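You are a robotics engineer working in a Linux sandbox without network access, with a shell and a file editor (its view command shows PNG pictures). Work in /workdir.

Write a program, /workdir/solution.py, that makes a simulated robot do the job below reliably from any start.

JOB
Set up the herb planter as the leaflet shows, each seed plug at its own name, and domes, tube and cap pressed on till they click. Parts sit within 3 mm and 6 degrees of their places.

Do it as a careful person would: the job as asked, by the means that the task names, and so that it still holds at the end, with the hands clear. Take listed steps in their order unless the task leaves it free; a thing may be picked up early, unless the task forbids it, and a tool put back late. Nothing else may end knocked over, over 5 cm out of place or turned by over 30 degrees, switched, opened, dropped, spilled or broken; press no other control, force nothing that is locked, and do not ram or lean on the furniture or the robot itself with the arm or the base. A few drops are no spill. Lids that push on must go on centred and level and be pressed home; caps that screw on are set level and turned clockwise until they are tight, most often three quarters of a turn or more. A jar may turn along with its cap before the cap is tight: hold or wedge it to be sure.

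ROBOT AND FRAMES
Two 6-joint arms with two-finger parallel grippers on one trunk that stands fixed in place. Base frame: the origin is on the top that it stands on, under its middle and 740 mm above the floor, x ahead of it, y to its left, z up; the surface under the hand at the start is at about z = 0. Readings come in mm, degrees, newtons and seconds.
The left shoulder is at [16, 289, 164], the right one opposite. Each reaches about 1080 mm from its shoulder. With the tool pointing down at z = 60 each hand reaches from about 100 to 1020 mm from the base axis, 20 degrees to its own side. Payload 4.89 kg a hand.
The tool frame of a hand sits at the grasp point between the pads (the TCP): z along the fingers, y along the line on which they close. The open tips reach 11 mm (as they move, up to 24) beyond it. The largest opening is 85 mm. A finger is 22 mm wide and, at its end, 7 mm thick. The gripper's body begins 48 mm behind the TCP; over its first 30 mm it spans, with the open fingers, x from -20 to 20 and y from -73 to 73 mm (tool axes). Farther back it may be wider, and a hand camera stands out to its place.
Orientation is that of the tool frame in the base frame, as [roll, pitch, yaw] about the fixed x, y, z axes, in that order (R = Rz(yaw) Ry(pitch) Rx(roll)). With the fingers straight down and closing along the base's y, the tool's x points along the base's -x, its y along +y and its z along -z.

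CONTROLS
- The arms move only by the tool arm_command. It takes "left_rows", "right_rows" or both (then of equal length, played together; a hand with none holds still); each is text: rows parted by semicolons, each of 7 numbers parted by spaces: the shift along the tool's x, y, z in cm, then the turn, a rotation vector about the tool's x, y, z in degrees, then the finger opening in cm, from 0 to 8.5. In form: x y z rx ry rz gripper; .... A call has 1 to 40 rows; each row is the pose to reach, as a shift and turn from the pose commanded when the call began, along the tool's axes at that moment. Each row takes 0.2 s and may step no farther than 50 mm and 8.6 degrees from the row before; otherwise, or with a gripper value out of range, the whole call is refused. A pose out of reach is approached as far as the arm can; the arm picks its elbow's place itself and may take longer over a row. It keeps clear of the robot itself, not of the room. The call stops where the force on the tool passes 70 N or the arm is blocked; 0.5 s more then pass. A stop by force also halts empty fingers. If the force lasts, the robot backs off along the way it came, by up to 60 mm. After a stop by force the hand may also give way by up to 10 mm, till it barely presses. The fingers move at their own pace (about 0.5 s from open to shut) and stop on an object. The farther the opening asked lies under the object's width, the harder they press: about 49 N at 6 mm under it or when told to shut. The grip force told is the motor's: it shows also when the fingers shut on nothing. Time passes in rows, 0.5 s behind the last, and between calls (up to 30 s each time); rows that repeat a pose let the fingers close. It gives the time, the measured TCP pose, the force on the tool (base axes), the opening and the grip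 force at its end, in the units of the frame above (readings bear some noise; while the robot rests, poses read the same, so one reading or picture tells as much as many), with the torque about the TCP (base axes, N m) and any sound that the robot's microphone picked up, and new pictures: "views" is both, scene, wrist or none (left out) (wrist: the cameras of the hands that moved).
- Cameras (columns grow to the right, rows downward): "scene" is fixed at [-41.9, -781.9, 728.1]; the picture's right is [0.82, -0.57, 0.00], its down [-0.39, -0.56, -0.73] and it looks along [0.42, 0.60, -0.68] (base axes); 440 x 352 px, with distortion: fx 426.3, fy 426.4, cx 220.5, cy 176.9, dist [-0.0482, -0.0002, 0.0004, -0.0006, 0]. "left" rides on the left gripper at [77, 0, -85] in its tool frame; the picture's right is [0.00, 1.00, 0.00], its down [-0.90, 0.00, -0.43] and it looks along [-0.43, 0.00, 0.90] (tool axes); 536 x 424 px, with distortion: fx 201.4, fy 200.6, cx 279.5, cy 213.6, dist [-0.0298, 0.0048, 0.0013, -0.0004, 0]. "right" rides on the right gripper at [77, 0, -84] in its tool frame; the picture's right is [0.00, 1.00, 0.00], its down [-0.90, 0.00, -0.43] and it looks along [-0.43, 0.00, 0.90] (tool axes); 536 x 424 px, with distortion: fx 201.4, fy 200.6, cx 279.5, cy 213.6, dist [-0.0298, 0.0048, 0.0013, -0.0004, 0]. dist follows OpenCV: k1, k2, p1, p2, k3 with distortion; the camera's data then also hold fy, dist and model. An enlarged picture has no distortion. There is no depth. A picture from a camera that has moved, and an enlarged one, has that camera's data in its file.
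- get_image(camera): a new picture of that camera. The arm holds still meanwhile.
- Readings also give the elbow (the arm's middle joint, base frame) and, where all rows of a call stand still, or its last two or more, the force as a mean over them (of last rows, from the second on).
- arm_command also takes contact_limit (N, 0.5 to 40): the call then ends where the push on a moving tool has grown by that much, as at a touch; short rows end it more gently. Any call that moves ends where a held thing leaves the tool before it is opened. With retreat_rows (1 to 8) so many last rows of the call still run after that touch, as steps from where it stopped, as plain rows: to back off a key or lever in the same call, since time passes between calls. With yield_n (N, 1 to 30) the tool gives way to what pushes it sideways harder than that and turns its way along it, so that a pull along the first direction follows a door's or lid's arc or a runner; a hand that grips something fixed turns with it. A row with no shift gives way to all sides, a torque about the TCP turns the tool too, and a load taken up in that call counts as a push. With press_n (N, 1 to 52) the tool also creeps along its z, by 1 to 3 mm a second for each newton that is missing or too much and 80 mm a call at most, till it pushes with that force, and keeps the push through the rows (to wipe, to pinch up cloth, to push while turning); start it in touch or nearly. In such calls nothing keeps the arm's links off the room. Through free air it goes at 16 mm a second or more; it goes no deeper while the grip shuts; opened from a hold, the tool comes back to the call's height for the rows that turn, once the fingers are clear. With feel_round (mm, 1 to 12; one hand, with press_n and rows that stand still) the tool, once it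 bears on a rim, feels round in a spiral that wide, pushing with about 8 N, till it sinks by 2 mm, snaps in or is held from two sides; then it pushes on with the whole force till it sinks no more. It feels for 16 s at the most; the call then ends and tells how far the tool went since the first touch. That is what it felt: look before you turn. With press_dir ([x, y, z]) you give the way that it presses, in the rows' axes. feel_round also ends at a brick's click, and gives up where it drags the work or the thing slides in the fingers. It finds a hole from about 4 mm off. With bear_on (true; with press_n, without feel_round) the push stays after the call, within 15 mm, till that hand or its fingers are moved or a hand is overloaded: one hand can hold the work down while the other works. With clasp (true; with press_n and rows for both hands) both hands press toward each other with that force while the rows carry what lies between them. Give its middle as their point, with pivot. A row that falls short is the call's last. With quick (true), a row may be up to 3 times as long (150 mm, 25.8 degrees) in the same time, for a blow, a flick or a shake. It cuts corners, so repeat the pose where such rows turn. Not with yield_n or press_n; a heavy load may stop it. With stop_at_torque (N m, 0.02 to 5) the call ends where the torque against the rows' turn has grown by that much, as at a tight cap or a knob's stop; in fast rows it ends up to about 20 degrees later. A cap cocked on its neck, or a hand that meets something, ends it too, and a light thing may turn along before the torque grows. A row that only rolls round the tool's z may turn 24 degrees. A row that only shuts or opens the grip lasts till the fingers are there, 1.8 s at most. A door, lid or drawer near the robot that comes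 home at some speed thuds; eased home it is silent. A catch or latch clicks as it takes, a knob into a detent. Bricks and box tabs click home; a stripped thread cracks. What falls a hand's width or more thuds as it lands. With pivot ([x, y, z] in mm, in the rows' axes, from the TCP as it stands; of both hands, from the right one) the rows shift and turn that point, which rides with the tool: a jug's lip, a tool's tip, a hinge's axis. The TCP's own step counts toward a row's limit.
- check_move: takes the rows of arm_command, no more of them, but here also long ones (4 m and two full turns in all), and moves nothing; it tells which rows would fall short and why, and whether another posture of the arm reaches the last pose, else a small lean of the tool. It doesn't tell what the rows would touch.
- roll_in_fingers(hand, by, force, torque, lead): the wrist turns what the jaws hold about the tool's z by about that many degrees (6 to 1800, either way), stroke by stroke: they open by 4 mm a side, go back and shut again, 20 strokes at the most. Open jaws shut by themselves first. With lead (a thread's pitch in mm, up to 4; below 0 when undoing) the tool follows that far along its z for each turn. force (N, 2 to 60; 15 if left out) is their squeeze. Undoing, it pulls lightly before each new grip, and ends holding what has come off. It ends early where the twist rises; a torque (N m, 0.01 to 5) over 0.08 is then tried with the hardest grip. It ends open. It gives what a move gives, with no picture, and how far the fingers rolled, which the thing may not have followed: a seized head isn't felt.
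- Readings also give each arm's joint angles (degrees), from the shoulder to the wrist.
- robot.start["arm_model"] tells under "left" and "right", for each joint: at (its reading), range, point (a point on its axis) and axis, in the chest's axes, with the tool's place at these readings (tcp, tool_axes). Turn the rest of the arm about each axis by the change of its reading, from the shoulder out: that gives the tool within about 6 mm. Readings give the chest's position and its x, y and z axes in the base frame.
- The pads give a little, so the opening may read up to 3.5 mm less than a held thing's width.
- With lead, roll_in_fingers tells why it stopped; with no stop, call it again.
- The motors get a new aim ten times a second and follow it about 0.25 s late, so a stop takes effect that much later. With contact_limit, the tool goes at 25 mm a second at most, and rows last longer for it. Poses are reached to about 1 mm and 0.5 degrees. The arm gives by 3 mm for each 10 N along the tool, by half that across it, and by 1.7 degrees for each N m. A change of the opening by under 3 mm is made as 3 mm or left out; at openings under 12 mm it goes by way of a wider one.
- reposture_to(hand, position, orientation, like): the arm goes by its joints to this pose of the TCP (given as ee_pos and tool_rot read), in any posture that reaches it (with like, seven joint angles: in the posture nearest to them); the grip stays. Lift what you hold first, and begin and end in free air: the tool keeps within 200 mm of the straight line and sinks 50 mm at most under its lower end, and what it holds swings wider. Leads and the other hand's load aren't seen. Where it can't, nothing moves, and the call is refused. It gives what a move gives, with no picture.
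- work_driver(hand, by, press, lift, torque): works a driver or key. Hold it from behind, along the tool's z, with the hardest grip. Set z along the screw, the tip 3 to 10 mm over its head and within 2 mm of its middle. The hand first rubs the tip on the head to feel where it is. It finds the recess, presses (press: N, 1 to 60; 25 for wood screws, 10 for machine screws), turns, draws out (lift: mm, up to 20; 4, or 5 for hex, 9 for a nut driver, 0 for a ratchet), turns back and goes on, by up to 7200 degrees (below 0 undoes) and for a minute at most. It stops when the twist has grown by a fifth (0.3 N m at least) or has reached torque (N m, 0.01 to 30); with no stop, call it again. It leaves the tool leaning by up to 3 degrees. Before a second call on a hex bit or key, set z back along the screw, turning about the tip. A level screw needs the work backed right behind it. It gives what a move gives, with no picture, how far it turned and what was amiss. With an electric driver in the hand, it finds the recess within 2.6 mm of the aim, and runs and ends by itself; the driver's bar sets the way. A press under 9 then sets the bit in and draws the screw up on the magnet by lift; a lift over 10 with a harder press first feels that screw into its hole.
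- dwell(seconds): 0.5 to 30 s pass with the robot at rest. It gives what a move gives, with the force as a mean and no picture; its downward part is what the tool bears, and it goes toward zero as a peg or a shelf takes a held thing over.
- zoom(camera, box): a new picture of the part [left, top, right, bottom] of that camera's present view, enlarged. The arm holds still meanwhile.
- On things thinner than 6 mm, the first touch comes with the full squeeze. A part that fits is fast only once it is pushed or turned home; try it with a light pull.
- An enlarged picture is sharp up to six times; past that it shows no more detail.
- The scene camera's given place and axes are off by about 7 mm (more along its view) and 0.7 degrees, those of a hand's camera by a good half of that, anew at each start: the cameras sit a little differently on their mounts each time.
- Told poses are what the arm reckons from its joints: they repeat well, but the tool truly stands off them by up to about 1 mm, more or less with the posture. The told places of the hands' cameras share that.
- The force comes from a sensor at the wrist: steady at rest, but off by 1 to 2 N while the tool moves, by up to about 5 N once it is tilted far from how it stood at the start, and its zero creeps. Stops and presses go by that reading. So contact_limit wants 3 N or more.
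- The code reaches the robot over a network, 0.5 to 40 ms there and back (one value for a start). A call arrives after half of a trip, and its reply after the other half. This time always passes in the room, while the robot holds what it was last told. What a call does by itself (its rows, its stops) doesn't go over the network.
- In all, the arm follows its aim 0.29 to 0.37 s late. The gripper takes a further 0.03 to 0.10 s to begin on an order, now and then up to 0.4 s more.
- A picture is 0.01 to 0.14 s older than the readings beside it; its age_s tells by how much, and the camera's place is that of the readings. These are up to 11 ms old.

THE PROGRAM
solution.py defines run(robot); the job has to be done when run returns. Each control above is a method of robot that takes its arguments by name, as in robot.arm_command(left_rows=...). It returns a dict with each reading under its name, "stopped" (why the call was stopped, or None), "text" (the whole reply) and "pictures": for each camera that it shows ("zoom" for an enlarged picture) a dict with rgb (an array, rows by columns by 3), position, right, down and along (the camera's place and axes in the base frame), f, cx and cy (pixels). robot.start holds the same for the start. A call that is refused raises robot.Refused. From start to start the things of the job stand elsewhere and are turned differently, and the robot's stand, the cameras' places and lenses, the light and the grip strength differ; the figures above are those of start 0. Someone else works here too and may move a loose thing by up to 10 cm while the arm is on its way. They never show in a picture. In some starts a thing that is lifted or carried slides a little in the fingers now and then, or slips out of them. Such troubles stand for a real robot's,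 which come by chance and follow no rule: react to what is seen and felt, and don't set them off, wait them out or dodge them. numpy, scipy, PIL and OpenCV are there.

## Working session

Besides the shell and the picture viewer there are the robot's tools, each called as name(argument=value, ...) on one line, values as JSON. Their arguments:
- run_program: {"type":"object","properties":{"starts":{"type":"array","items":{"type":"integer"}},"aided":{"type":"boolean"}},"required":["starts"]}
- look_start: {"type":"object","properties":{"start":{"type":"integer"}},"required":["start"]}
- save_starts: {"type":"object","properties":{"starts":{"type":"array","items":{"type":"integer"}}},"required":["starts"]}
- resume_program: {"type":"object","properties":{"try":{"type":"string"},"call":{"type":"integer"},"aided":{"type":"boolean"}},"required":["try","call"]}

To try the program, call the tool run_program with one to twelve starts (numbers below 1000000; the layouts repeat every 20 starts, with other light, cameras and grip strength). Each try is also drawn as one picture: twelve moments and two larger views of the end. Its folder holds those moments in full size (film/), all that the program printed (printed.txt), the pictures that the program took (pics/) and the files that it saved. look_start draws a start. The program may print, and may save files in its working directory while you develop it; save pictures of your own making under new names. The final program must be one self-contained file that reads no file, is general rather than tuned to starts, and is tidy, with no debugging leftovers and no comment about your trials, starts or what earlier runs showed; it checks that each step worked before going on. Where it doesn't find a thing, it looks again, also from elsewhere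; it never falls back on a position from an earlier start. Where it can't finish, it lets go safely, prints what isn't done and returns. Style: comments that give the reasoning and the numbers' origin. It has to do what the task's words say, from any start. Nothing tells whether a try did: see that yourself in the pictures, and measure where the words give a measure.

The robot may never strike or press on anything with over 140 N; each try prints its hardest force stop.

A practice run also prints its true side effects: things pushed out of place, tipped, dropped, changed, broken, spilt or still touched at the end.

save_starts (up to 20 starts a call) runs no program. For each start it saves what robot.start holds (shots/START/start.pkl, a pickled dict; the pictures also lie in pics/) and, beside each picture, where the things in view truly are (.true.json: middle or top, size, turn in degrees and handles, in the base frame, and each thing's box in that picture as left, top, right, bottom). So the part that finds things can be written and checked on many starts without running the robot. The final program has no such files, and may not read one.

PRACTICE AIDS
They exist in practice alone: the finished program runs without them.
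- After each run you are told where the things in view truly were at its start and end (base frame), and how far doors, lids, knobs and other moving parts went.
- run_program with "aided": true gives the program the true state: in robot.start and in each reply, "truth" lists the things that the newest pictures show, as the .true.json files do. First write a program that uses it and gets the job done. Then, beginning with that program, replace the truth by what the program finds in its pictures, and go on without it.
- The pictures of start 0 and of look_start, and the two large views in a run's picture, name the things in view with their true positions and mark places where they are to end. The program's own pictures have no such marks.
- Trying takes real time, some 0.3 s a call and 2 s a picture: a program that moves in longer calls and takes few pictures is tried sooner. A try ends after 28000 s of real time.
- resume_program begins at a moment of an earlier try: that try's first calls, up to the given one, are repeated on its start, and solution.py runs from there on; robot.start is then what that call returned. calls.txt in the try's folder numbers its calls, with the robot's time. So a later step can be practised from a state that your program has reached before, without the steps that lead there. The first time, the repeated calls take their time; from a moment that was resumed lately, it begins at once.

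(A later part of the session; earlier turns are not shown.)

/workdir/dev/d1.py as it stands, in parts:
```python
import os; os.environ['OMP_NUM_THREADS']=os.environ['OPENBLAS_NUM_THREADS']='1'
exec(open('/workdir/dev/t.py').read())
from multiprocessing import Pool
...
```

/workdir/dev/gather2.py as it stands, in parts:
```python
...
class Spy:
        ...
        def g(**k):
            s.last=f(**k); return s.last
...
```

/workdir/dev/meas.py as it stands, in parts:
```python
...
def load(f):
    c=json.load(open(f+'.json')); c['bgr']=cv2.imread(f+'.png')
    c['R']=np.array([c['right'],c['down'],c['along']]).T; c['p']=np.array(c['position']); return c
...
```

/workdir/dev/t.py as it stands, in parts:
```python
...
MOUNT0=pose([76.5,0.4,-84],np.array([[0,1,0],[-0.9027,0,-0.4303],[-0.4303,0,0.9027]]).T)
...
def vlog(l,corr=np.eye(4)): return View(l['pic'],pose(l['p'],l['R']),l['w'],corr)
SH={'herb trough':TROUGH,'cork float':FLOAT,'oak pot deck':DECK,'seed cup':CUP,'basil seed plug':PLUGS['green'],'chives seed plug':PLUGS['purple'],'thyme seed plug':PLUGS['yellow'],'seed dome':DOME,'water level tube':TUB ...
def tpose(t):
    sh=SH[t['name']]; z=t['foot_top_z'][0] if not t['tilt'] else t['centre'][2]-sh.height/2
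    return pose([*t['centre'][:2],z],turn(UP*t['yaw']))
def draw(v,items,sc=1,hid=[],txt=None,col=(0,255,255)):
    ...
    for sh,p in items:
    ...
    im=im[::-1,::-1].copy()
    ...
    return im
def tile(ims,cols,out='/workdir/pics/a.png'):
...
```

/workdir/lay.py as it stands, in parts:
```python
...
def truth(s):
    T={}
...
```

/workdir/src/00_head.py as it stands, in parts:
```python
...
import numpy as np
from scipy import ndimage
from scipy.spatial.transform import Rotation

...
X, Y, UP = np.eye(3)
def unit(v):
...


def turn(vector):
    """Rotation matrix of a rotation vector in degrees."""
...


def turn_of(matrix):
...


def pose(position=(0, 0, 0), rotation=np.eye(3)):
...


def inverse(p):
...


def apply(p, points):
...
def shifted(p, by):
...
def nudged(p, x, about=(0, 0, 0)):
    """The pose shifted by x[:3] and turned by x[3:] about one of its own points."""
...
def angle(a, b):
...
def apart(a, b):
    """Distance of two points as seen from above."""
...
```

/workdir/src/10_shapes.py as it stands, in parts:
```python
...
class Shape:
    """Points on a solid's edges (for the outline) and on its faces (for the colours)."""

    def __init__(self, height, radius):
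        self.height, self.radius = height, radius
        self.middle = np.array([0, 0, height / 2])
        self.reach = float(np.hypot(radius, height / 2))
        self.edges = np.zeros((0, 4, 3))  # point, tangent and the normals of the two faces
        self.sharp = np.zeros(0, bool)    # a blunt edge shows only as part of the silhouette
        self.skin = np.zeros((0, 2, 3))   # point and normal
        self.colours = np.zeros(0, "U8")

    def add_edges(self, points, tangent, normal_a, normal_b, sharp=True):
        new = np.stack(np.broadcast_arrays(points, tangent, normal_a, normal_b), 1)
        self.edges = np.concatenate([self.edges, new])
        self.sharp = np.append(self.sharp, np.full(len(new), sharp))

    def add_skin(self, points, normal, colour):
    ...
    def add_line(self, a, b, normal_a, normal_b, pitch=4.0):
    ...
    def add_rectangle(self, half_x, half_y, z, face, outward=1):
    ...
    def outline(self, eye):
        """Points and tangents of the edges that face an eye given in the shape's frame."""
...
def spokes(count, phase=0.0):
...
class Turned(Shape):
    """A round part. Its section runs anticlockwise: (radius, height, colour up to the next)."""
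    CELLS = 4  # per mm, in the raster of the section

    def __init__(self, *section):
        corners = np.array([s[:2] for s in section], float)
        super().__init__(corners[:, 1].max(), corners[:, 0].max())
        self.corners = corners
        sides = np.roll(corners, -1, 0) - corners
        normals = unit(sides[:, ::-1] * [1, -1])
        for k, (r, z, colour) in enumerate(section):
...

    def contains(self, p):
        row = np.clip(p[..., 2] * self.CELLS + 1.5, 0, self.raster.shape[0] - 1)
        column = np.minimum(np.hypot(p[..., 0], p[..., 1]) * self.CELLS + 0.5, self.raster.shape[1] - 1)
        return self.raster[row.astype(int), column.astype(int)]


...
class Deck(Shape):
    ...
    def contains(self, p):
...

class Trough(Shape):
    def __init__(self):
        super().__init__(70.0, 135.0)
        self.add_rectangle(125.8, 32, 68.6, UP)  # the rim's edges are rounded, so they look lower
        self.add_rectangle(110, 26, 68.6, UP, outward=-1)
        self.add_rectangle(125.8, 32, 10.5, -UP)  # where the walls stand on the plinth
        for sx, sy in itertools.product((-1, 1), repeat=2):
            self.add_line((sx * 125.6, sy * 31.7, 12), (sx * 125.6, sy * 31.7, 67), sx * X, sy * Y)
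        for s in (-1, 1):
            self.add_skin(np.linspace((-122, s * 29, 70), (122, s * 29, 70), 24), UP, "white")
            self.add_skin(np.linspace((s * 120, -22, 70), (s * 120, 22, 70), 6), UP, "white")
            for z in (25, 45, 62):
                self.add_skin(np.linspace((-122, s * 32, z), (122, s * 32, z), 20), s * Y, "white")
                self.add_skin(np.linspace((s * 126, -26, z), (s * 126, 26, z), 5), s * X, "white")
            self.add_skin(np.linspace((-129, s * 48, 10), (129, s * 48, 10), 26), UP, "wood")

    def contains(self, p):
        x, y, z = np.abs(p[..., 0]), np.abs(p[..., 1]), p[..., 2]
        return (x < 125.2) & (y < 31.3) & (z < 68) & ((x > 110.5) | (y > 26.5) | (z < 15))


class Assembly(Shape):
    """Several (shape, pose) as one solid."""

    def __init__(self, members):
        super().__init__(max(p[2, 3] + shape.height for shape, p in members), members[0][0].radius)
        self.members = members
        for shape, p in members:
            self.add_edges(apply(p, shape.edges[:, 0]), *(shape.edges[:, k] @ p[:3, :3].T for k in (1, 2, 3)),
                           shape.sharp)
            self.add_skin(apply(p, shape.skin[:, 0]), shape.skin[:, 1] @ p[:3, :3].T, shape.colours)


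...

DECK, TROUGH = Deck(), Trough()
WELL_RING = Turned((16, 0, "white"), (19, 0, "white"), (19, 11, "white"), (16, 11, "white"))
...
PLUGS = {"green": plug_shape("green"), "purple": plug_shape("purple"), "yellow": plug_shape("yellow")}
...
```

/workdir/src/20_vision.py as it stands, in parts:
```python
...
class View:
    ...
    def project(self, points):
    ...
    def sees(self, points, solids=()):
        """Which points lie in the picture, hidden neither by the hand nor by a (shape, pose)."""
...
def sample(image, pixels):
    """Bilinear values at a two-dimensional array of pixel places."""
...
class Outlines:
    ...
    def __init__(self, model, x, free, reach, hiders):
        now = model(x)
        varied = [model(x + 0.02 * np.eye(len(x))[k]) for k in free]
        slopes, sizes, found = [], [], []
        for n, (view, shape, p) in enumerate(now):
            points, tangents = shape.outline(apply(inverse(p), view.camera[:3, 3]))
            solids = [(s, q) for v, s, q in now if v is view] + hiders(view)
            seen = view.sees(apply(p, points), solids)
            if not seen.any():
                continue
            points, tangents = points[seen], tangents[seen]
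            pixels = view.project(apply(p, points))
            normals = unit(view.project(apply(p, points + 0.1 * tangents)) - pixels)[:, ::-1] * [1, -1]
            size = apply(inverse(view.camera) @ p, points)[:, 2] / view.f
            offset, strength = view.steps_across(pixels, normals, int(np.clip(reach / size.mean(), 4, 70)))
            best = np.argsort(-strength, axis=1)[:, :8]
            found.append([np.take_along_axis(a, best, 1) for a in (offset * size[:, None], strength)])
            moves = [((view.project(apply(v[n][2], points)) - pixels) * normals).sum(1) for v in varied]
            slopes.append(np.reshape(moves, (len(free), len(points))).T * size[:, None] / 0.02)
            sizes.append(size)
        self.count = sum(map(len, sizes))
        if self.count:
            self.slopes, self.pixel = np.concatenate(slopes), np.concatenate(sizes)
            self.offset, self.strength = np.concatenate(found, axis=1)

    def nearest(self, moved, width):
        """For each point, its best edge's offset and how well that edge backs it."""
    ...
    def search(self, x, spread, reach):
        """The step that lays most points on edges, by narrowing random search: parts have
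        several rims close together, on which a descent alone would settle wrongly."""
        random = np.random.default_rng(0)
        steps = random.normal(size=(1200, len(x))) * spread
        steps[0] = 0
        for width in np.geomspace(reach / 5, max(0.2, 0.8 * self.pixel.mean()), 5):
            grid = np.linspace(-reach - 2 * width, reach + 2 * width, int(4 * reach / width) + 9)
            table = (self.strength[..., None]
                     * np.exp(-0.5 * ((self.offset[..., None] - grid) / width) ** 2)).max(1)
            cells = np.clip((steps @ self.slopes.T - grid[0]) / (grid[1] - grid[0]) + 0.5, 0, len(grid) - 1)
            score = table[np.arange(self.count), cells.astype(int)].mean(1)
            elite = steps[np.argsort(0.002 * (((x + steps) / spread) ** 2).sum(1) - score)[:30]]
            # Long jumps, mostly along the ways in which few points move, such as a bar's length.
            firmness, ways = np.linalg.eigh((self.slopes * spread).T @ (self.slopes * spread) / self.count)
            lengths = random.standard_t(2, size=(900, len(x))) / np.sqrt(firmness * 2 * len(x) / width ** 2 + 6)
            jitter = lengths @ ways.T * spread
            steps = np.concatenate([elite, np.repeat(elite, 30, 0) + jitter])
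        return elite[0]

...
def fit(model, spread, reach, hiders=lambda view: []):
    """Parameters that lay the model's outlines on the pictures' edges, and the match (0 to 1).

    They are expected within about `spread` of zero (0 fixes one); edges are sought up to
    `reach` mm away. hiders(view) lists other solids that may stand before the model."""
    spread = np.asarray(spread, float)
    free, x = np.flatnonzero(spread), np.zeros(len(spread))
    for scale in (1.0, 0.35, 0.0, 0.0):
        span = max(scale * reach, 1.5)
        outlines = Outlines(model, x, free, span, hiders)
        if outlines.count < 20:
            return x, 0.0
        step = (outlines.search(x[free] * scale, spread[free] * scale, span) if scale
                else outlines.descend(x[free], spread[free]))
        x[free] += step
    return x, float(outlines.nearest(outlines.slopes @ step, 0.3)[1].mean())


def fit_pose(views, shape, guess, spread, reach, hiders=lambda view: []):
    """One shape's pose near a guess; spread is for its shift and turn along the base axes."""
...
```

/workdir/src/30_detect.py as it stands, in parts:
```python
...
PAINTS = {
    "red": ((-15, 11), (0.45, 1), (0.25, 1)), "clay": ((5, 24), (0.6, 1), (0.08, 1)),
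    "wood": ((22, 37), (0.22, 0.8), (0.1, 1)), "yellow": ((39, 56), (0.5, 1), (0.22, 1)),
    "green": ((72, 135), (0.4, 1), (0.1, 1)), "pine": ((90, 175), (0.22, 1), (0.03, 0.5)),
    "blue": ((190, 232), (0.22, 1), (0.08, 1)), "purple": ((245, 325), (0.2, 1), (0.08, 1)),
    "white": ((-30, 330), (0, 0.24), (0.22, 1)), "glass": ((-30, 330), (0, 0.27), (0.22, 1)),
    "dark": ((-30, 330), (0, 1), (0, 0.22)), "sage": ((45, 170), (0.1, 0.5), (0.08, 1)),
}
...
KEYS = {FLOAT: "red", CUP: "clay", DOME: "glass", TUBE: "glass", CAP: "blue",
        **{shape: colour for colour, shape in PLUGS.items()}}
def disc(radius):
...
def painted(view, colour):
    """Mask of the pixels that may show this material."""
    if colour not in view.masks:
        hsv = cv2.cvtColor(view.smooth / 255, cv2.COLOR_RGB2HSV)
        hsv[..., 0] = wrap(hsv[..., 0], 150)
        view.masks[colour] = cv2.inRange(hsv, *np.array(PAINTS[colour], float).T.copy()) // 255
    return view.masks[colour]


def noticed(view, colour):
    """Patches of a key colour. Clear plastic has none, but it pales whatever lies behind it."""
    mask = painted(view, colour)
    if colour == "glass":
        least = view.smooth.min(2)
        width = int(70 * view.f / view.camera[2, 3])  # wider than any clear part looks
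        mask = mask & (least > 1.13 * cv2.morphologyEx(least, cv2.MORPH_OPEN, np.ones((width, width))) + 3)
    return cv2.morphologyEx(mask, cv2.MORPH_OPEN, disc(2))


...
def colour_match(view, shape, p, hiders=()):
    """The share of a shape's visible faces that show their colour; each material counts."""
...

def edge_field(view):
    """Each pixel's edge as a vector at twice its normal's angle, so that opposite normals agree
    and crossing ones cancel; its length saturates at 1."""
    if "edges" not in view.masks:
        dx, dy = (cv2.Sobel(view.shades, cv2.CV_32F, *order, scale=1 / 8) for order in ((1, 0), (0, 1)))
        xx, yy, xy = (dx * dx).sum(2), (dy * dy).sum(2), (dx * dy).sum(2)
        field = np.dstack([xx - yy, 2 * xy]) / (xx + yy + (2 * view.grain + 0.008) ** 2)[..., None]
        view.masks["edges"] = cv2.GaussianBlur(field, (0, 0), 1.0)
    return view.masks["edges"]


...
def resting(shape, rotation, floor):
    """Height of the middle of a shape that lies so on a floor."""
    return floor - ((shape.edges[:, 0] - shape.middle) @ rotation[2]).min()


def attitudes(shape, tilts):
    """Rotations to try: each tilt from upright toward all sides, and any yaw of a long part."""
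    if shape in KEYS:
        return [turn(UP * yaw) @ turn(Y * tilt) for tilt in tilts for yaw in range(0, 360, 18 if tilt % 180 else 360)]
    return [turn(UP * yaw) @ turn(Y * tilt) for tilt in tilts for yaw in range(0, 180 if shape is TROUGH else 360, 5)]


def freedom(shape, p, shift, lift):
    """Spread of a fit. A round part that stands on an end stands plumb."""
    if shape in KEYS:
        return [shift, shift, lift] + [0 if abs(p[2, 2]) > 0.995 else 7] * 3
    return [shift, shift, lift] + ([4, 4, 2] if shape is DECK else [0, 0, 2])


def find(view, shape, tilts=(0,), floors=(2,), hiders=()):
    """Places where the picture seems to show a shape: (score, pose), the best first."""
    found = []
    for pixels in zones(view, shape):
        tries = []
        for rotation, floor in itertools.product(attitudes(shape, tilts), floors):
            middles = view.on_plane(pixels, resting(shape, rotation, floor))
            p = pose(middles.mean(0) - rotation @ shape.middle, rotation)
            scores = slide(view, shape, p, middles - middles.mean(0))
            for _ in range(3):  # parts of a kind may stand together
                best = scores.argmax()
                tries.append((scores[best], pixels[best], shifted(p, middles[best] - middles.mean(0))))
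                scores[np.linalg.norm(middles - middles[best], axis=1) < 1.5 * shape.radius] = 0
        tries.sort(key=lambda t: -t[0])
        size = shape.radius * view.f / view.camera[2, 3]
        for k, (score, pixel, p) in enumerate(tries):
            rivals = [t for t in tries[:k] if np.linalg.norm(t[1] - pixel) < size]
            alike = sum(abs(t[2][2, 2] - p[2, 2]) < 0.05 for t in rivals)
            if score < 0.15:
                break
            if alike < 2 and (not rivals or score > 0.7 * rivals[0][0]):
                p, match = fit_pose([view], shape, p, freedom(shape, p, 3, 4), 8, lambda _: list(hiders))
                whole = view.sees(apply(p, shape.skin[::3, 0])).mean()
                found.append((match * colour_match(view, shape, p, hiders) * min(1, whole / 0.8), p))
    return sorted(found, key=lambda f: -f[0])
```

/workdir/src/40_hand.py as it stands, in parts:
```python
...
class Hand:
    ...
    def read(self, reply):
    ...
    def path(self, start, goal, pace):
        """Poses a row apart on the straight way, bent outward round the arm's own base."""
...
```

```bash
cd /workdir && cat > dev/d2.py <<'E'
exec(open('/workdir/dev/t.py').read())
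ims=[]
for a in sys.argv[1:]:
    r,k,w=a.split(':'); l=pickle.load(open('runs/%s_start%s/log.pkl'%tuple(r.split('_')),'rb'))[int(k)]; v=vlog(l)
    sh=[s for n,s in SH.items() if w in n][0]
    F=find(v,sh,(0,88,180) if sh in KEYS else (0,),(12,) if sh is DECK else (2,)); K=[]
    for s,p in F:
        if all(apart(apply(p,sh.middle),apply(q,sh.middle))>30 for _,q in K) and s>.25: K.append((s,p))
    im=draw(v,[(sh,p) for s,p in K],1)
    for s,p in K: cv2.putText(im,'%.2f %.2f %d'%(s,colour_match(v,sh,p),angle(p[:3,2],UP)),tuple((np.array(im.shape[1::-1])-v.project(apply(p,sh.middle))+[-40,-25]).astype(int)),0,.4,(255,255,255),1)
    ims.append(im)
tile(ims,2)
E
python dev/d2.py 010_0:0:dome 010_0:0:cap 011_23:8:dome 012_20:32:basil
```

```text
(no output)
```

View /workdir/pics/a.png

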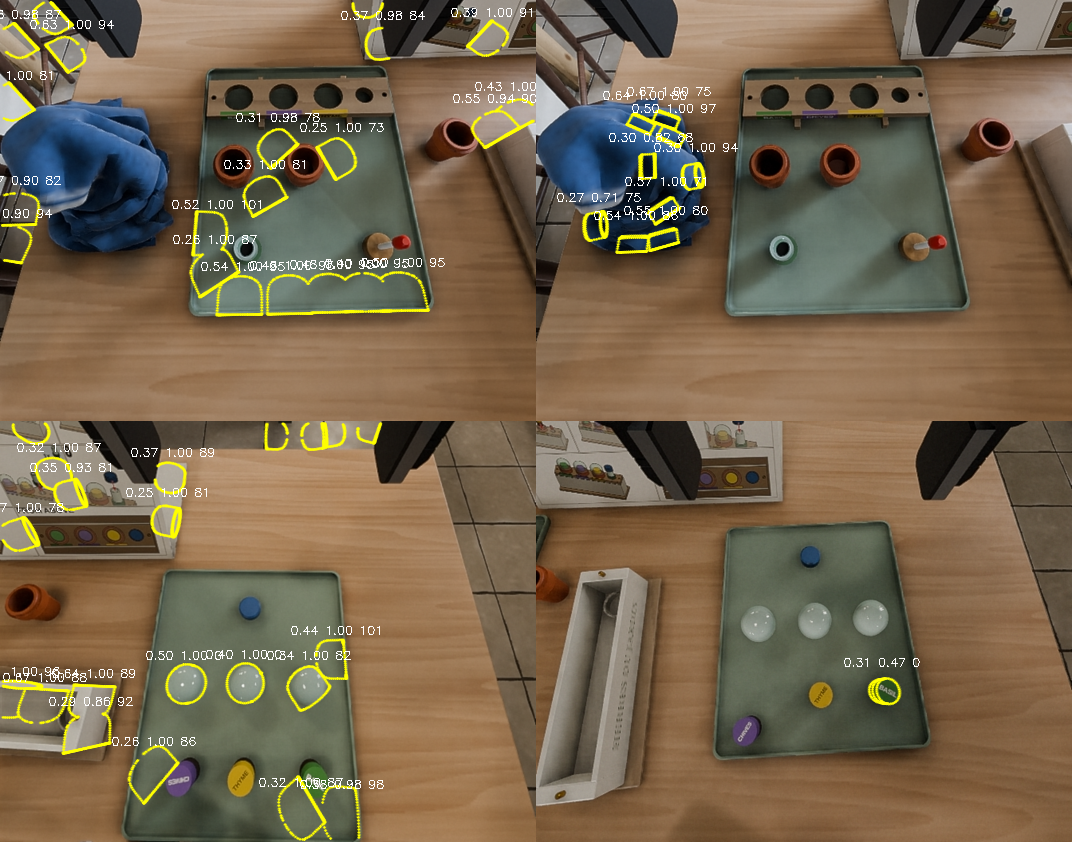

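```bash
cd /workdir && python - <<'E'
s=open('/workdir/src/20_vision.py').read()
s=s.replace("slopes, sizes, found = [], [], []","slopes, sizes, weights, found = [], [], [], []")
s=s.replace("            sizes.append(size)\n","""            sizes.append(size)
            # Points that crowd together, as on a rim seen edge-on, share one vote.
            crowd = cKDTree(pixels).query_ball_point(pixels, max(2.0, 1.5 / size.mean()), return_length=True)
            weights.append(1 / crowd)
""")
s=s.replace("            self.offset, self.strength = np.concatenate(found, axis=1)\n","            self.offset, self.strength = np.concatenate(found, axis=1)\n            self.weight = np.concatenate(weights) / sum(map(sum, weights))\n")
s=s.replace("cells.astype(int)].mean(1)","cells.astype(int)] @ self.weight").replace("0.3)[1].mean())","0.3)[1] @ outlines.weight)")
open('/workdir/src/20_vision.py','w').write(s)
s=open('/workdir/src/00_head.py').read()
s=s.replace("from scipy import ndimage\n","from scipy.spatial import cKDTree\n")
open('/workdir/src/00_head.py','w').write(s)
s=open('/workdir/src/30_detect.py').read()
a=s.index("        least = view.smooth.min(2)"); b=s.index("    return cv2.morphologyEx(mask")
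s=s[:a]+'''        least = view.smooth.min(2).astype(np.uint8)
        behind = cv2.medianBlur(least, min(int(60 * view.f / view.camera[2, 3]), 120) * 2 + 1)
        mask = mask & (least > 1.12 * behind + 3)
'''+s[b:]
s=s.replace('''def edge_field(view):''','''def stands_out(view, shape, p, hiders=()):
    """The share of the way round a part's key colour where that colour ends."""
    pixels = view.project(apply(p, shape.skin[shape.colours == KEYS[shape], 0]))
    ways = spokes(24)[:, :2]
    brim = pixels[(pixels @ ways.T).argmax(0)]
    per_mm = view.f / apply(inverse(view.camera) @ p, shape.middle)[2]
    inner, outer = (brim + ways * (mm * per_mm + more) for mm, more in ((-1, -1), (3, 2)))
    if KEYS[shape] == "glass":
        within, without = sample(view.smooth, np.stack([inner, outer])).min(2)
        return float(np.mean(within > 1.03 * without + 1))
    return 1 - float(sample(painted(view, KEYS[shape]), outer[None]).mean())


def likeness(view, shape, p, match, hiders=()):
    """How sure it is (0 to 1) that a fitted outline belongs to this very shape."""
    whole = min(1.0, view.sees(apply(p, shape.skin[::3, 0])).mean() / 0.8)
    return match * whole * colour_match(view, shape, p, hiders) * (stands_out(view, shape, p) if shape in KEYS else 1)


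def edge_field(view):''').replace("def stands_out(view, shape, p, hiders=()):","def stands_out(view, shape, p):")
a=s.index("                whole = view.sees"); b=s.index("    return sorted(found")
s=s[:a]+"                found.append((likeness(view, shape, p, match, hiders), p))\n"+s[b:]
s=s.replace('"green": ((72, 135), (0.4, 1)','"green": ((76, 135), (0.36, 1)')
open('/workdir/src/30_detect.py','w').write(s)
E
time python dev/d1.py '01[01]*' float cup plug dome tube cap
```

```text
cork float true 14 med 0.64 0.59(010_4:0) 0.59(010_14:0) 0.59(010_1:2) 0.59(010_18:0) t 0.1
cork float margin 14 med 0.59 0.27(010_1:0) 0.42(010_14:0) 0.46(010_1:2) 0.52(010_2:2) t 0.1
cork float false 26 med 0.00 -0.18(010_2:2) -0.16(010_0:0) -0.13(011_20:1) -0.13(010_14:0) t 0.1
seed cup true 40 med 0.59 0.33(010_0:0) 0.37(010_4:2) 0.44(010_1:0) 0.46(010_18:0) t 0.3
seed cup margin 40 med 0.39 0.03(010_4:2) 0.12(011_23:0) 0.14(010_18:0) 0.16(010_18:0) t 0.3
seed cup false 26 med 0.00 -0.15(011_23:8) -0.13(010_4:2) -0.10(010_18:2) -0.10(011_23:0) t 0.2
basil seed plu true 8 med 0.44 0.28(010_0:1) 0.40(010_2:1) 0.40(010_1:1) 0.42(010_14:1) t 0.1
basil seed plu margin 8 med 0.40 0.12(010_0:1) 0.29(011_20:8) 0.39(010_14:1) 0.40(010_2:1) t 0.1
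basil seed plu false 26 med 0.00 -0.29(010_14:2) -0.29(011_23:9) -0.29(011_23:1) -0.20(010_0:2) t 0.1
chives seed pl true 16 med 0.68 0.44(010_0:1) 0.50(010_4:1) 0.51(011_20:8) 0.54(011_23:1) t 0.2
chives seed pl margin 16 med 0.52 0.30(010_0:1) 0.31(010_4:1) 0.33(011_20:8) 0.36(011_23:1) t 0.2
chives seed pl false 26 med 0.00 -0.28(011_23:9) -0.23(011_23:1) -0.20(011_20:0) -0.19(010_0:0) t 0.1
thyme seed plu true 9 med 0.84 0.75(011_23:8) 0.80(010_1:1) 0.81(010_2:1) 0.82(010_4:1) t 0.2
thyme seed plu margin 9 med 0.67 0.52(010_14:2) 0.59(011_23:8) 0.65(010_1:1) 0.65(010_14:1) t 0.2
thyme seed plu false 26 med -0.16 -0.32(011_23:9) -0.29(011_23:1) -0.27(011_23:0) -0.23(010_14:2) t 0.1
seed dome true 41 med 0.46 0.16(010_0:2) 0.19(010_14:1) 0.20(010_0:1) 0.22(011_23:8) t 1.9
seed dome margin 41 med 0.14 -0.04(010_14:1) 0.01(010_1:2) 0.01(011_23:8) 0.02(011_23:8) t 1.9
seed dome false 26 med -0.31 -0.44(010_14:2) -0.41(010_4:0) -0.39(011_23:8) -0.37(010_18:0) t 1.9
water level tu true 8 med 0.49 0.35(011_20:0) 0.38(011_23:0) 0.45(010_1:0) 0.47(010_2:0) t 1.1
water level tu margin 8 med 0.49 0.32(011_23:0) 0.35(011_20:0) 0.43(010_1:0) 0.47(010_2:0) t 1.1
water level tu false 26 med -0.13 -0.22(010_4:2) -0.21(010_0:0) -0.20(011_20:0) -0.17(010_0:2) t 1.1
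filler cap true 16 med 0.66 0.56(010_1:2) 0.60(010_0:1) 0.61(010_2:2) 0.61(011_20:9) t 0.1
filler cap margin 16 med 0.08 0.03(011_20:9) 0.03(011_20:1) 0.03(010_1:2) 0.06(011_23:9) t 0.1
filler cap false 26 med -0.15 -0.25(010_14:0) -0.24(010_4:0) -0.24(011_20:0) -0.23(010_18:0) t 0.3
real	0m54.240s
user	1m43.224s
sys	0m0.281s
```

```bash
cd /workdir && cat > dev/d3.py <<'E'
exec(open('/workdir/dev/t.py').read())
ims=[]
for a in sys.argv[1:]:
    r,k,w=a.split(':'); l=pickle.load(open('runs/%s_start%s/log.pkl'%tuple(r.split('_')),'rb'))[int(k)]; v=vlog(l)
    for t in l['truth']:
        if w in t['name'] and 'size' in t:
            sh=SH[t['name']]; g=tpose(t); p,m=fit_pose([v],sh,g,freedom(sh,g,3,4),8)
            if not v.sees(np.array([t['centre']]))[0]: continue
            print(a,p[:3,3]-g[:3,3],'m %.2f col %.2f out %.2f grain %.4f'%(m,colour_match(v,sh,p),stands_out(v,sh,p),v.grain))
            im=cv2.copyMakeBorder(draw(v,[(sh,p)],3),100,100,100,100,0); u=((np.array(v.rgb.shape[1::-1])-v.project(apply(p,sh.middle)))*3).astype(int)
            ims.append(im[u[1]:u[1]+200,u[0]:u[0]+200])
tile(ims,6)
E
python dev/d3.py 010_14:1:dome 010_0:1:dome 011_23:8:dome 010_0:1:basil 010_2:1:basil
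```

```text
010_14:1:dome [ 3.44  0.15 -1.57] m 0.51 col 1.00 out 0.71 grain 0.0043
010_14:1:dome [ 2.01 -1.46  0.12] m 0.40 col 1.00 out 0.71 grain 0.0043
010_14:1:dome [ 1.    0.85 -0.73] m 0.32 col 1.00 out 0.54 grain 0.0043
010_0:1:dome [ 1.87 -2.33 -4.45] m 0.37 col 1.00 out 0.62 grain 0.0074
010_0:1:dome [ 1.75 -3.02 -0.56] m 0.39 col 1.00 out 0.58 grain 0.0074
010_0:1:dome [ 2.39 -4.24 -3.05] m 0.44 col 1.00 out 0.75 grain 0.0074
011_23:8:dome [  2.92  -1.17 -10.03] m 0.42 col 1.00 out 1.00 grain 0.0057
011_23:8:dome [ 4.73  0.34 -2.71] m 0.29 col 1.00 out 0.96 grain 0.0057
011_23:8:dome [0.38 0.51 0.7 ] m 0.32 col 1.00 out 0.62 grain 0.0057
010_0:1:basil [ 2.34 -3.61  0.82] m 0.59 col 0.53 out 1.00 grain 0.0074
010_2:1:basil [ 0.78  3.17 -0.85] m 0.60 col 0.73 out 1.00 grain 0.0060
```

View /workdir/pics/a.png

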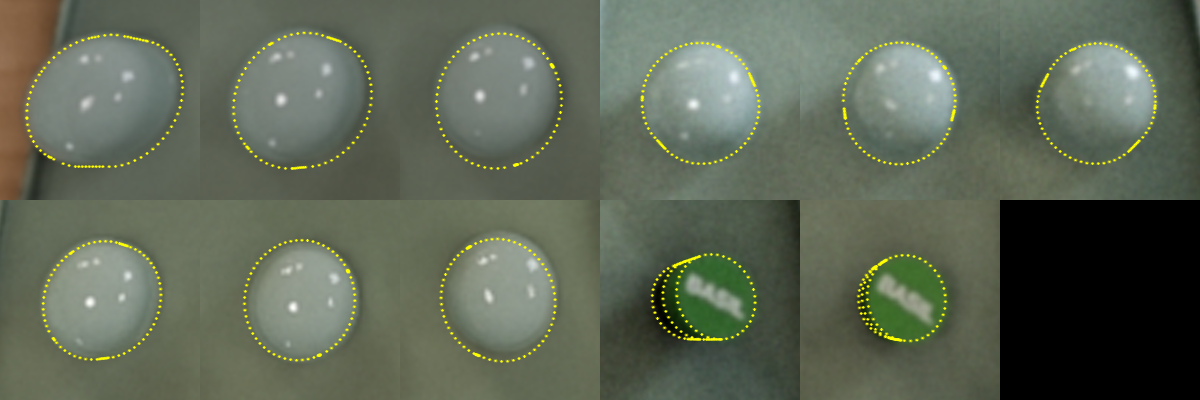

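```bash
cd /workdir && python - <<'E'
s=open('/workdir/src/30_detect.py').read()
a=s.index("def noticed("); b=s.index("    return cv2.morphologyEx(mask")
s=s[:a]+'''def paleness(view):
    """Clear plastic has no colour, but whatever lies behind it looks lighter and bluer."""
    return np.log(view.smooth[..., 2] + 25) - 0.6 * np.log(view.smooth[..., 0] + 25)


def noticed(view, colour):
    """Mask of the patches of a key colour."""
    mask = painted(view, colour)
    if colour == "glass":
        pale = np.clip(80 * paleness(view), 0, 255).astype(np.uint8)
        around = cv2.medianBlur(pale, min(int(60 * view.f / view.camera[2, 3]), 120) * 2 + 1)
        mask = mask & (pale > around + 4.0)
'''+s[b:]
s=s.replace('''    inner, outer = (brim + ways * (mm * per_mm + more) for mm, more in ((-1, -1), (3, 2)))
''','''    inner, outer = 0.75 * brim + 0.25 * brim.mean(0), brim + ways * (3 * per_mm + 2)
''').replace('''        within, without = sample(view.smooth, np.stack([inner, outer])).min(2)
        return float(np.mean(within > 1.03 * without + 1))''','''        within, without = sample(paleness(view), np.stack([inner, outer]))
        return float(np.mean(within > without + 0.02))''')
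s=s.replace('''        view.masks[colour] = cv2.inRange(hsv, *np.array(PAINTS[colour], float).T.copy()) // 255
''','''        mask = cv2.inRange(hsv, *np.array(PAINTS[colour], float).T.copy()) // 255
        lettering = disc(4 if colour in PLUGS else 0)
        view.masks[colour] = cv2.morphologyEx(mask, cv2.MORPH_CLOSE, lettering)
''')
open('/workdir/src/30_detect.py','w').write(s)
E
python dev/d1.py '01[01]*' basil dome tube; cat > dev/l1.py <<'E'
exec(open('/workdir/dev/t.py').read()); sys.path.insert(0,'/workdir')
from lay import truth
for w in('leaflet','first','second'):
    T=[t for s in range(20) for t in truth(s) if w in t['name']]; print(w,{tuple(t['size']) for t in T},sorted(t['yaw'] for t in T))
ims=[]
for f,k in(('011_start23',1),('012_start20',12)):
    L=pickle.load(open(f'runs/{f}/log.pkl','rb')); l=L[k]; t=[t for t in truth(int(f[-2:])%20) if 'leaflet' in t['name']][0]
    v=vlog(l,pickle.load(open('dev/cam.pkl','rb'))[20,'left'] if '20' in f[-2:] else pose([0.5,4,1])); sh=Shape(1,1); d=t['size'][1]/2
    sh.add_rectangle(210,d,0,UP)
    for s in(-1,1): sh.add_line((s*210,-d+15,0),(s*210,-d+15+265*.4,265),-Y,-Y)
    sh.contains=lambda p:p[...,0]>1e9
    ims.append(draw(v,[(sh,pose([*t['centre'][:2],0],turn(UP*t['yaw'])))]))
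tile(ims,2)
E
python dev/l1.py
```

```text
basil seed plu true 8 med 0.73 0.59(010_2:1) 0.60(010_0:1) 0.68(010_14:1) 0.70(011_20:8) t 0.1
basil seed plu margin 8 med 0.53 0.40(010_0:1) 0.45(010_2:1) 0.51(011_20:8) 0.52(010_4:1) t 0.1
basil seed plu false 26 med 0.00 -0.29(010_14:2) -0.29(011_23:9) -0.29(011_23:1) -0.20(010_0:2) t 0.1
seed dome true 41 med 0.48 0.25(010_1:2) 0.28(010_0:2) 0.28(011_23:8) 0.31(010_14:1) t 2.2
seed dome margin 41 med 0.09 -0.18(011_23:8) -0.10(010_14:1) -0.01(010_14:1) 0.00(011_23:8) t 2.2
seed dome false 26 med -0.31 -0.47(010_4:0) -0.42(010_0:0) -0.42(011_23:8) -0.42(010_14:2) t 2.2
water level tu true 8 med 0.49 0.35(011_20:0) 0.36(011_23:0) 0.45(010_1:0) 0.47(010_2:0) t 1.2
water level tu margin 8 med 0.48 0.30(011_23:0) 0.35(011_20:0) 0.42(010_1:0) 0.46(010_2:0) t 1.2
water level tu false 26 med -0.13 -0.20(010_0:0) -0.19(011_20:0) -0.18(010_18:0) -0.17(010_4:0) t 1.3
leaflet {(420.0, 193.0, 265.0)} [-91.0, -91.0, -91.0, -91.0, -90.0, -90.0, -90.0, -90.0, -90.0, -90.0, -90.0, -90.0, -89.0, -89.0, -89.0, -88.0]
first {(270.0, 320.0, 16.0)} [-92.0, -91.0, -90.0, -90.0, -90.0, -90.0, -90.0, -89.0, -89.0, -89.0, -88.0, -88.0, -85.0]
second {(270.0, 320.0, 12.0)} [-91.0, -90.0, -90.0, -90.0, -90.0, -89.0, -88.0, -86.0]
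```

View /workdir/pics/a.png

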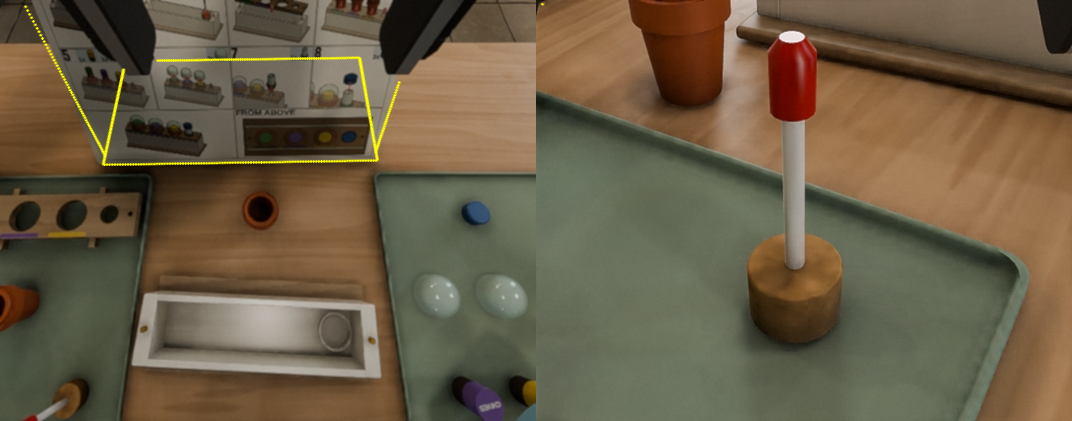

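```bash
cd /workdir && python - <<'E'
s=open('/workdir/src/10_shapes.py').read()
s=s.replace('''class Assembly(Shape):''','''class Tray(Shape):
    YAWS = range(-9, 10, 3)  # trays and leaflet stand about square to the table

    def __init__(self):
        super().__init__(14.0, 210.0)
        self.add_rectangle(159, 134, 14, UP)
        grid = itertools.product(np.linspace(-150, 150, 7), np.linspace(-125, 125, 7), [4])
        self.add_skin(np.array(list(grid)), UP, "sage")


class Leaflet(Shape):
    """The card's printed face, which leans back from its origin at the front edge."""
    YAWS, LEAN = range(-6, 7, 2), 0.47

    def __init__(self):
        super().__init__(265.0, 210.0)
        front, top = unit(np.array([-1, 0, self.LEAN])), 265 * np.array([self.LEAN, 0, 1])
        self.add_line((0, -210, 0), (0, 210, 0), front, front)
        for y in (-210, 210):
            self.add_line(y * Y, y * Y + top / 3, front, front)
        for z in (0.02, 0.3):
            self.add_skin(np.linspace(-205 * Y, 205 * Y, 24) + z * top, front, "paper")
        self.middle, self.reach = np.zeros(3), 0.0
        self.face = np.array([y * Y + z * top for y in range(-210, 211, 14) for z in np.linspace(0, 1, 21)])


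class Assembly(Shape):''')
s=s.replace('''    def add_edges(self''','''    def contains(self, p):
        return np.zeros(p.shape[:-1], bool)

    def add_edges(self''',1)
s=s.replace('''on its faces (for the colours)."""
''','''on its faces (for the colours)."""
    YAWS = range(0, 360, 5)  # the turns in which it is sought
''').replace('''class Trough(Shape):
''','''class Trough(Shape):
    YAWS = range(0, 180, 5)  # its ends differ only by the well inside

''').replace("    CELLS = 4 ","    YAWS = range(0, 360, 18)  # when it lies on its side\n    CELLS = 4 ")
open('/workdir/src/10_shapes.py','w').write(s)
s=open('/workdir/src/30_detect.py').read()
a=s.index('    """Rotations to try'); b=s.index("def freedom")
s=s[:a]+'''    """Rotations to try: each tilt from upright, in each yaw that makes a difference."""
    return [turn(UP * yaw) @ turn(Y * tilt) for tilt in tilts
            for yaw in (shape.YAWS if tilt % 180 or shape not in KEYS else [0])]


'''+s[b:]
s=s.replace('"sage": ((45, 170), (0.1, 0.5), (0.08, 1)),','"sage": ((36, 185), (0.05, 0.55), (0.08, 1)),\n    "paper": ((-30, 330), (0, 0.34), (0.1, 1)),')
s=s.replace("    return floor - ((shape.edges[:, 0] - shape.middle) @ rotation[2]).min()","    return floor - ((np.vstack([shape.edges[:, 0], np.zeros(3)]) - shape.middle) @ rotation[2]).min()")
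open('/workdir/src/30_detect.py','w').write(s)
s=open('/workdir/src/10_shapes.py').read()
s=s.replace("DECK, TROUGH = Deck(), Trough()","DECK, TROUGH, TRAY, LEAFLET = Deck(), Trough(), Tray(), Leaflet()")
open('/workdir/src/10_shapes.py','w').write(s)
E
cat > dev/l2.py <<'E'
exec(open('/workdir/dev/t.py').read()); sys.path.insert(0,'/workdir')
from lay import truth
for f in sorted(glob.glob('runs/01[01]*/log.pkl')):
    s=int(f.split('start')[1].split('/')[0]); o=[]
    for l in [l for l in pickle.load(open(f,'rb')) if l['tag']=='survey'][:3]:
        v=vlog(l); mid=abs(l['p'][1]+90)<5; sh=LEAFLET if mid else TRAY; t0=time.time(); F=find(v,sh,floors=(0,))
        T=[np.array(t['centre'])*[1,1,0]-[96*mid,0,0] for t in l['truth']+truth(s%20) if ('leaflet' if mid else 'tray') in t['name']]
        o.append('%s %s %s %.1f'%('L' if mid else 'T',[round(s,2) for s,p in F[:3]],F and T and min((F[0][1][:3,3]-t for t in T),key=np.linalg.norm).round(),time.time()-t0))
    print(s,' | '.join(o))
E
python dev/l2.py
```

```text
Traceback (most recent call last):
  File "/workdir/dev/l2.py", line 6, in <module>
    v=vlog(l); mid=abs(l['p'][1]+90)<5; sh=LEAFLET if mid else TRAY; t0=time.time(); F=find(v,sh,floors=(0,))
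                                                                                       ~~~~^^^^^^^^^^^^^^^^^^
  File "/workdir/src/30_detect.py", line 166, in find
    scores = slide(view, shape, p, middles - middles.mean(0))
  File "/workdir/src/30_detect.py", line 122, in slide
    return edges * np.average(shares, 0, weights)
                   ~~~~~~~~~~^^^^^^^^^^^^^^^^^^^^
ZeroDivisionError: Weights sum to zero, can't be normalized
```

```bash
cd /workdir && sed -i 's/    return edges \* np.average(shares, 0, weights)/    return edges * (np.average(shares, 0, weights) if shares else 0)/' src/30_detect.py && python dev/l2.py
```

```text
0 T [0.6, 0.6, 0.36] [-3.  3.  1.] 0.5 | T [0.79, 0.59, 0.29] [ 1. -3. -5.] 0.5 | L [np.float64(0.52), np.float64(0.51), np.float64(0.46)] [ 6.  2. -2.] 0.5
1 T [0.54, 0.54, 0.29] [-7. -1. -0.] 0.5 | T [0.78, 0.78, 0.37] [  5.  -1. -11.] 0.5 | L [0.79, 0.78, 0.47] [-4. -2.  5.] 0.5
14 T [0.57, 0.44, 0.41] [-4. -3. -6.] 0.5 | T [0.75, 0.73, 0.64] [ 1.  1. -4.] 0.6 | L [0.81, 0.81, 0.59] [-2. -2.  0.] 0.4
18 T [0.62, 0.62, 0.37] [-2. -1. -2.] 0.5 | T [0.74, 0.63, 0.36] [ 3.  4. -8.] 0.6 | L [0.83, 0.83, np.float64(0.52)] [ 1. -1.  4.] 0.4
2 T [0.67, 0.67, 0.11] [ 5.  9. -4.] 0.4 | T [0.68, 0.68, 0.26] [-2.  5. -4.] 0.5 | L [np.float64(0.6), np.float64(0.47), np.float64(0.25)] [ 9. 11.  1.] 0.4
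4 T [0.56, 0.56, 0.47] [-1. -2.  1.] 0.5 | T [0.72, 0.72, 0.34] [  4.   4. -11.] 0.5 | L [0.78, 0.76, 0.54] [ 9.  3. -4.] 0.5
20 T [0.58, 0.56, 0.48] [-0.  2.  5.] 0.5 | L [0.8, 0.77, np.float64(0.51)] [ 9. -0. -1.] 0.4 | T [0.72, 0.71, 0.31] [ -3.  -2. -10.] 0.6
23 T [0.57, 0.57, 0.26] [-7.  3. -6.] 0.5 | L [0.8, 0.8, 0.39] [-4.  2.  0.] 0.4 | T [0.78, 0.78, 0.35] [ 1. -2. -4.] 0.5
```

```bash
cd /workdir && cat >> src/20_vision.py <<'E'
def calibrate(views, shape, guess):
    """A camera's correction and a standing shape's pose, from views with differently turned hand.

    Also gives how far (mm) the worst view disagrees; it is large if the shape was moved."""
    marks = []
    for view in views:
        seen, _ = fit_pose([view], shape, guess, [6, 6, 6, 0.5, 0.5, 1], 16)
        seen, match = fit_pose([view], shape, seen, [1, 1, 1, 0.5, 0.5, 0.5], 2)
        points = shape.outline(apply(inverse(seen), view.camera[:3, 3]))[0]
        points = points[view.sees(apply(seen, points), [(shape, seen)])]
        if match < 0.35:
            return np.eye(4), guess, np.inf
        marks.append((view, points, view.project(apply(seen, points))))

    def placed(view, x):  # correcting the camera is the same as moving the shape the other way
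        return view.camera @ inverse(view.camera @ pose(x[:3], turn(x[3:6]))) @ nudged(guess, x[6:])

    def errors(x):
        return [(v.project(apply(placed(v, x), points)) - pixels) * v.camera[2, 3] / v.f
                for v, points, pixels in marks]

    # The mount is off by about 4 mm and 0.4 degrees; the shape stands flat on the table.
    spread = np.array([4, 4, 6, 0.4, 0.4, 0.4, 10, 10, 0.01, 0.01, 0.01, 2])
    x = least_squares(lambda x: np.concatenate([x / spread, *(e.ravel() / 2 for e in errors(x))]), 0 * spread).x
    worst = max(np.linalg.norm(e.mean(0)) for e in errors(x))
    x += fit(lambda more: [(v, shape, placed(v, x + more)) for v in views], spread / 4, 1.5)[0]
    return pose(x[:3], turn(x[3:6])), nudged(guess, x[6:]), worst


E
sed -i 's/^from scipy.spatial import cKDTree/from scipy.optimize import least_squares\nfrom scipy.spatial import cKDTree/' src/00_head.py
cat > dev/c3.py <<'E'
exec(open('/workdir/dev/t.py').read())
C=pickle.load(open('dev/cam.pkl','rb'))
for r,s in (('011',20),('012',20),('012',40)):
    L=pickle.load(open(f'runs/{r}_start{s}/log.pkl','rb'))
    for arm in('left','right'):
        ls=[l for l in L if l['arm']==arm and l['tag']=='calib']; g=tpose([t for t in ls[0]['truth'] if t['name']=='herb trough'][0]); t0=time.time()
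        c,T,w=calibrate([vlog(l) for l in ls],TROUGH,shifted(g,[4,-3,0]))
        P=np.array([[0,0,20],[45,0,110.]]); print(s,arm,(apply(MOUNT0@c@inverse(C[s,arm])@inverse(MOUNT0),P)-P).ravel(),turn_of(c[:3,:3]@C[s,arm][:3,:3].T),T[:3,3]-g[:3,3],round(w,2),round(time.time()-t0,1))
E
python dev/c3.py
```

```text
20 left [ 0.01  0.22 -0.27 -0.05  0.04 -0.24] [-0.04  0.13 -0.23] [ 0.11 -0.3   0.  ] 0.22 0.8
20 right [-0.27  0.36  0.17 -0.28  0.17  0.18] [-0.01  0.15 -0.26] [-0.06  0.09 -0.  ] 0.41 0.8
20 left [ 0.06  0.11 -0.31  0.    0.02 -0.28] [-0.04  0.12 -0.16] [ 0.21 -0.23  0.  ] 0.26 0.7
20 right [-0.17  0.59  0.09 -0.22  0.3   0.12] [-0.04  0.07 -0.26] [-0.16  0.12 -0.  ] 0.26 0.7
40 left [-0.21  0.   -0.02 -0.08  0.08 -0.08] [ 0.09 -0.1   0.13] [-0.73 -0.36  0.  ] 0.18 0.7
40 right [-0.28  0.25  0.01 -0.2   0.18 -0.03] [ 0.05  0.07 -0.11] [-0.04  0.01 -0.  ] 0.4 0.8
```

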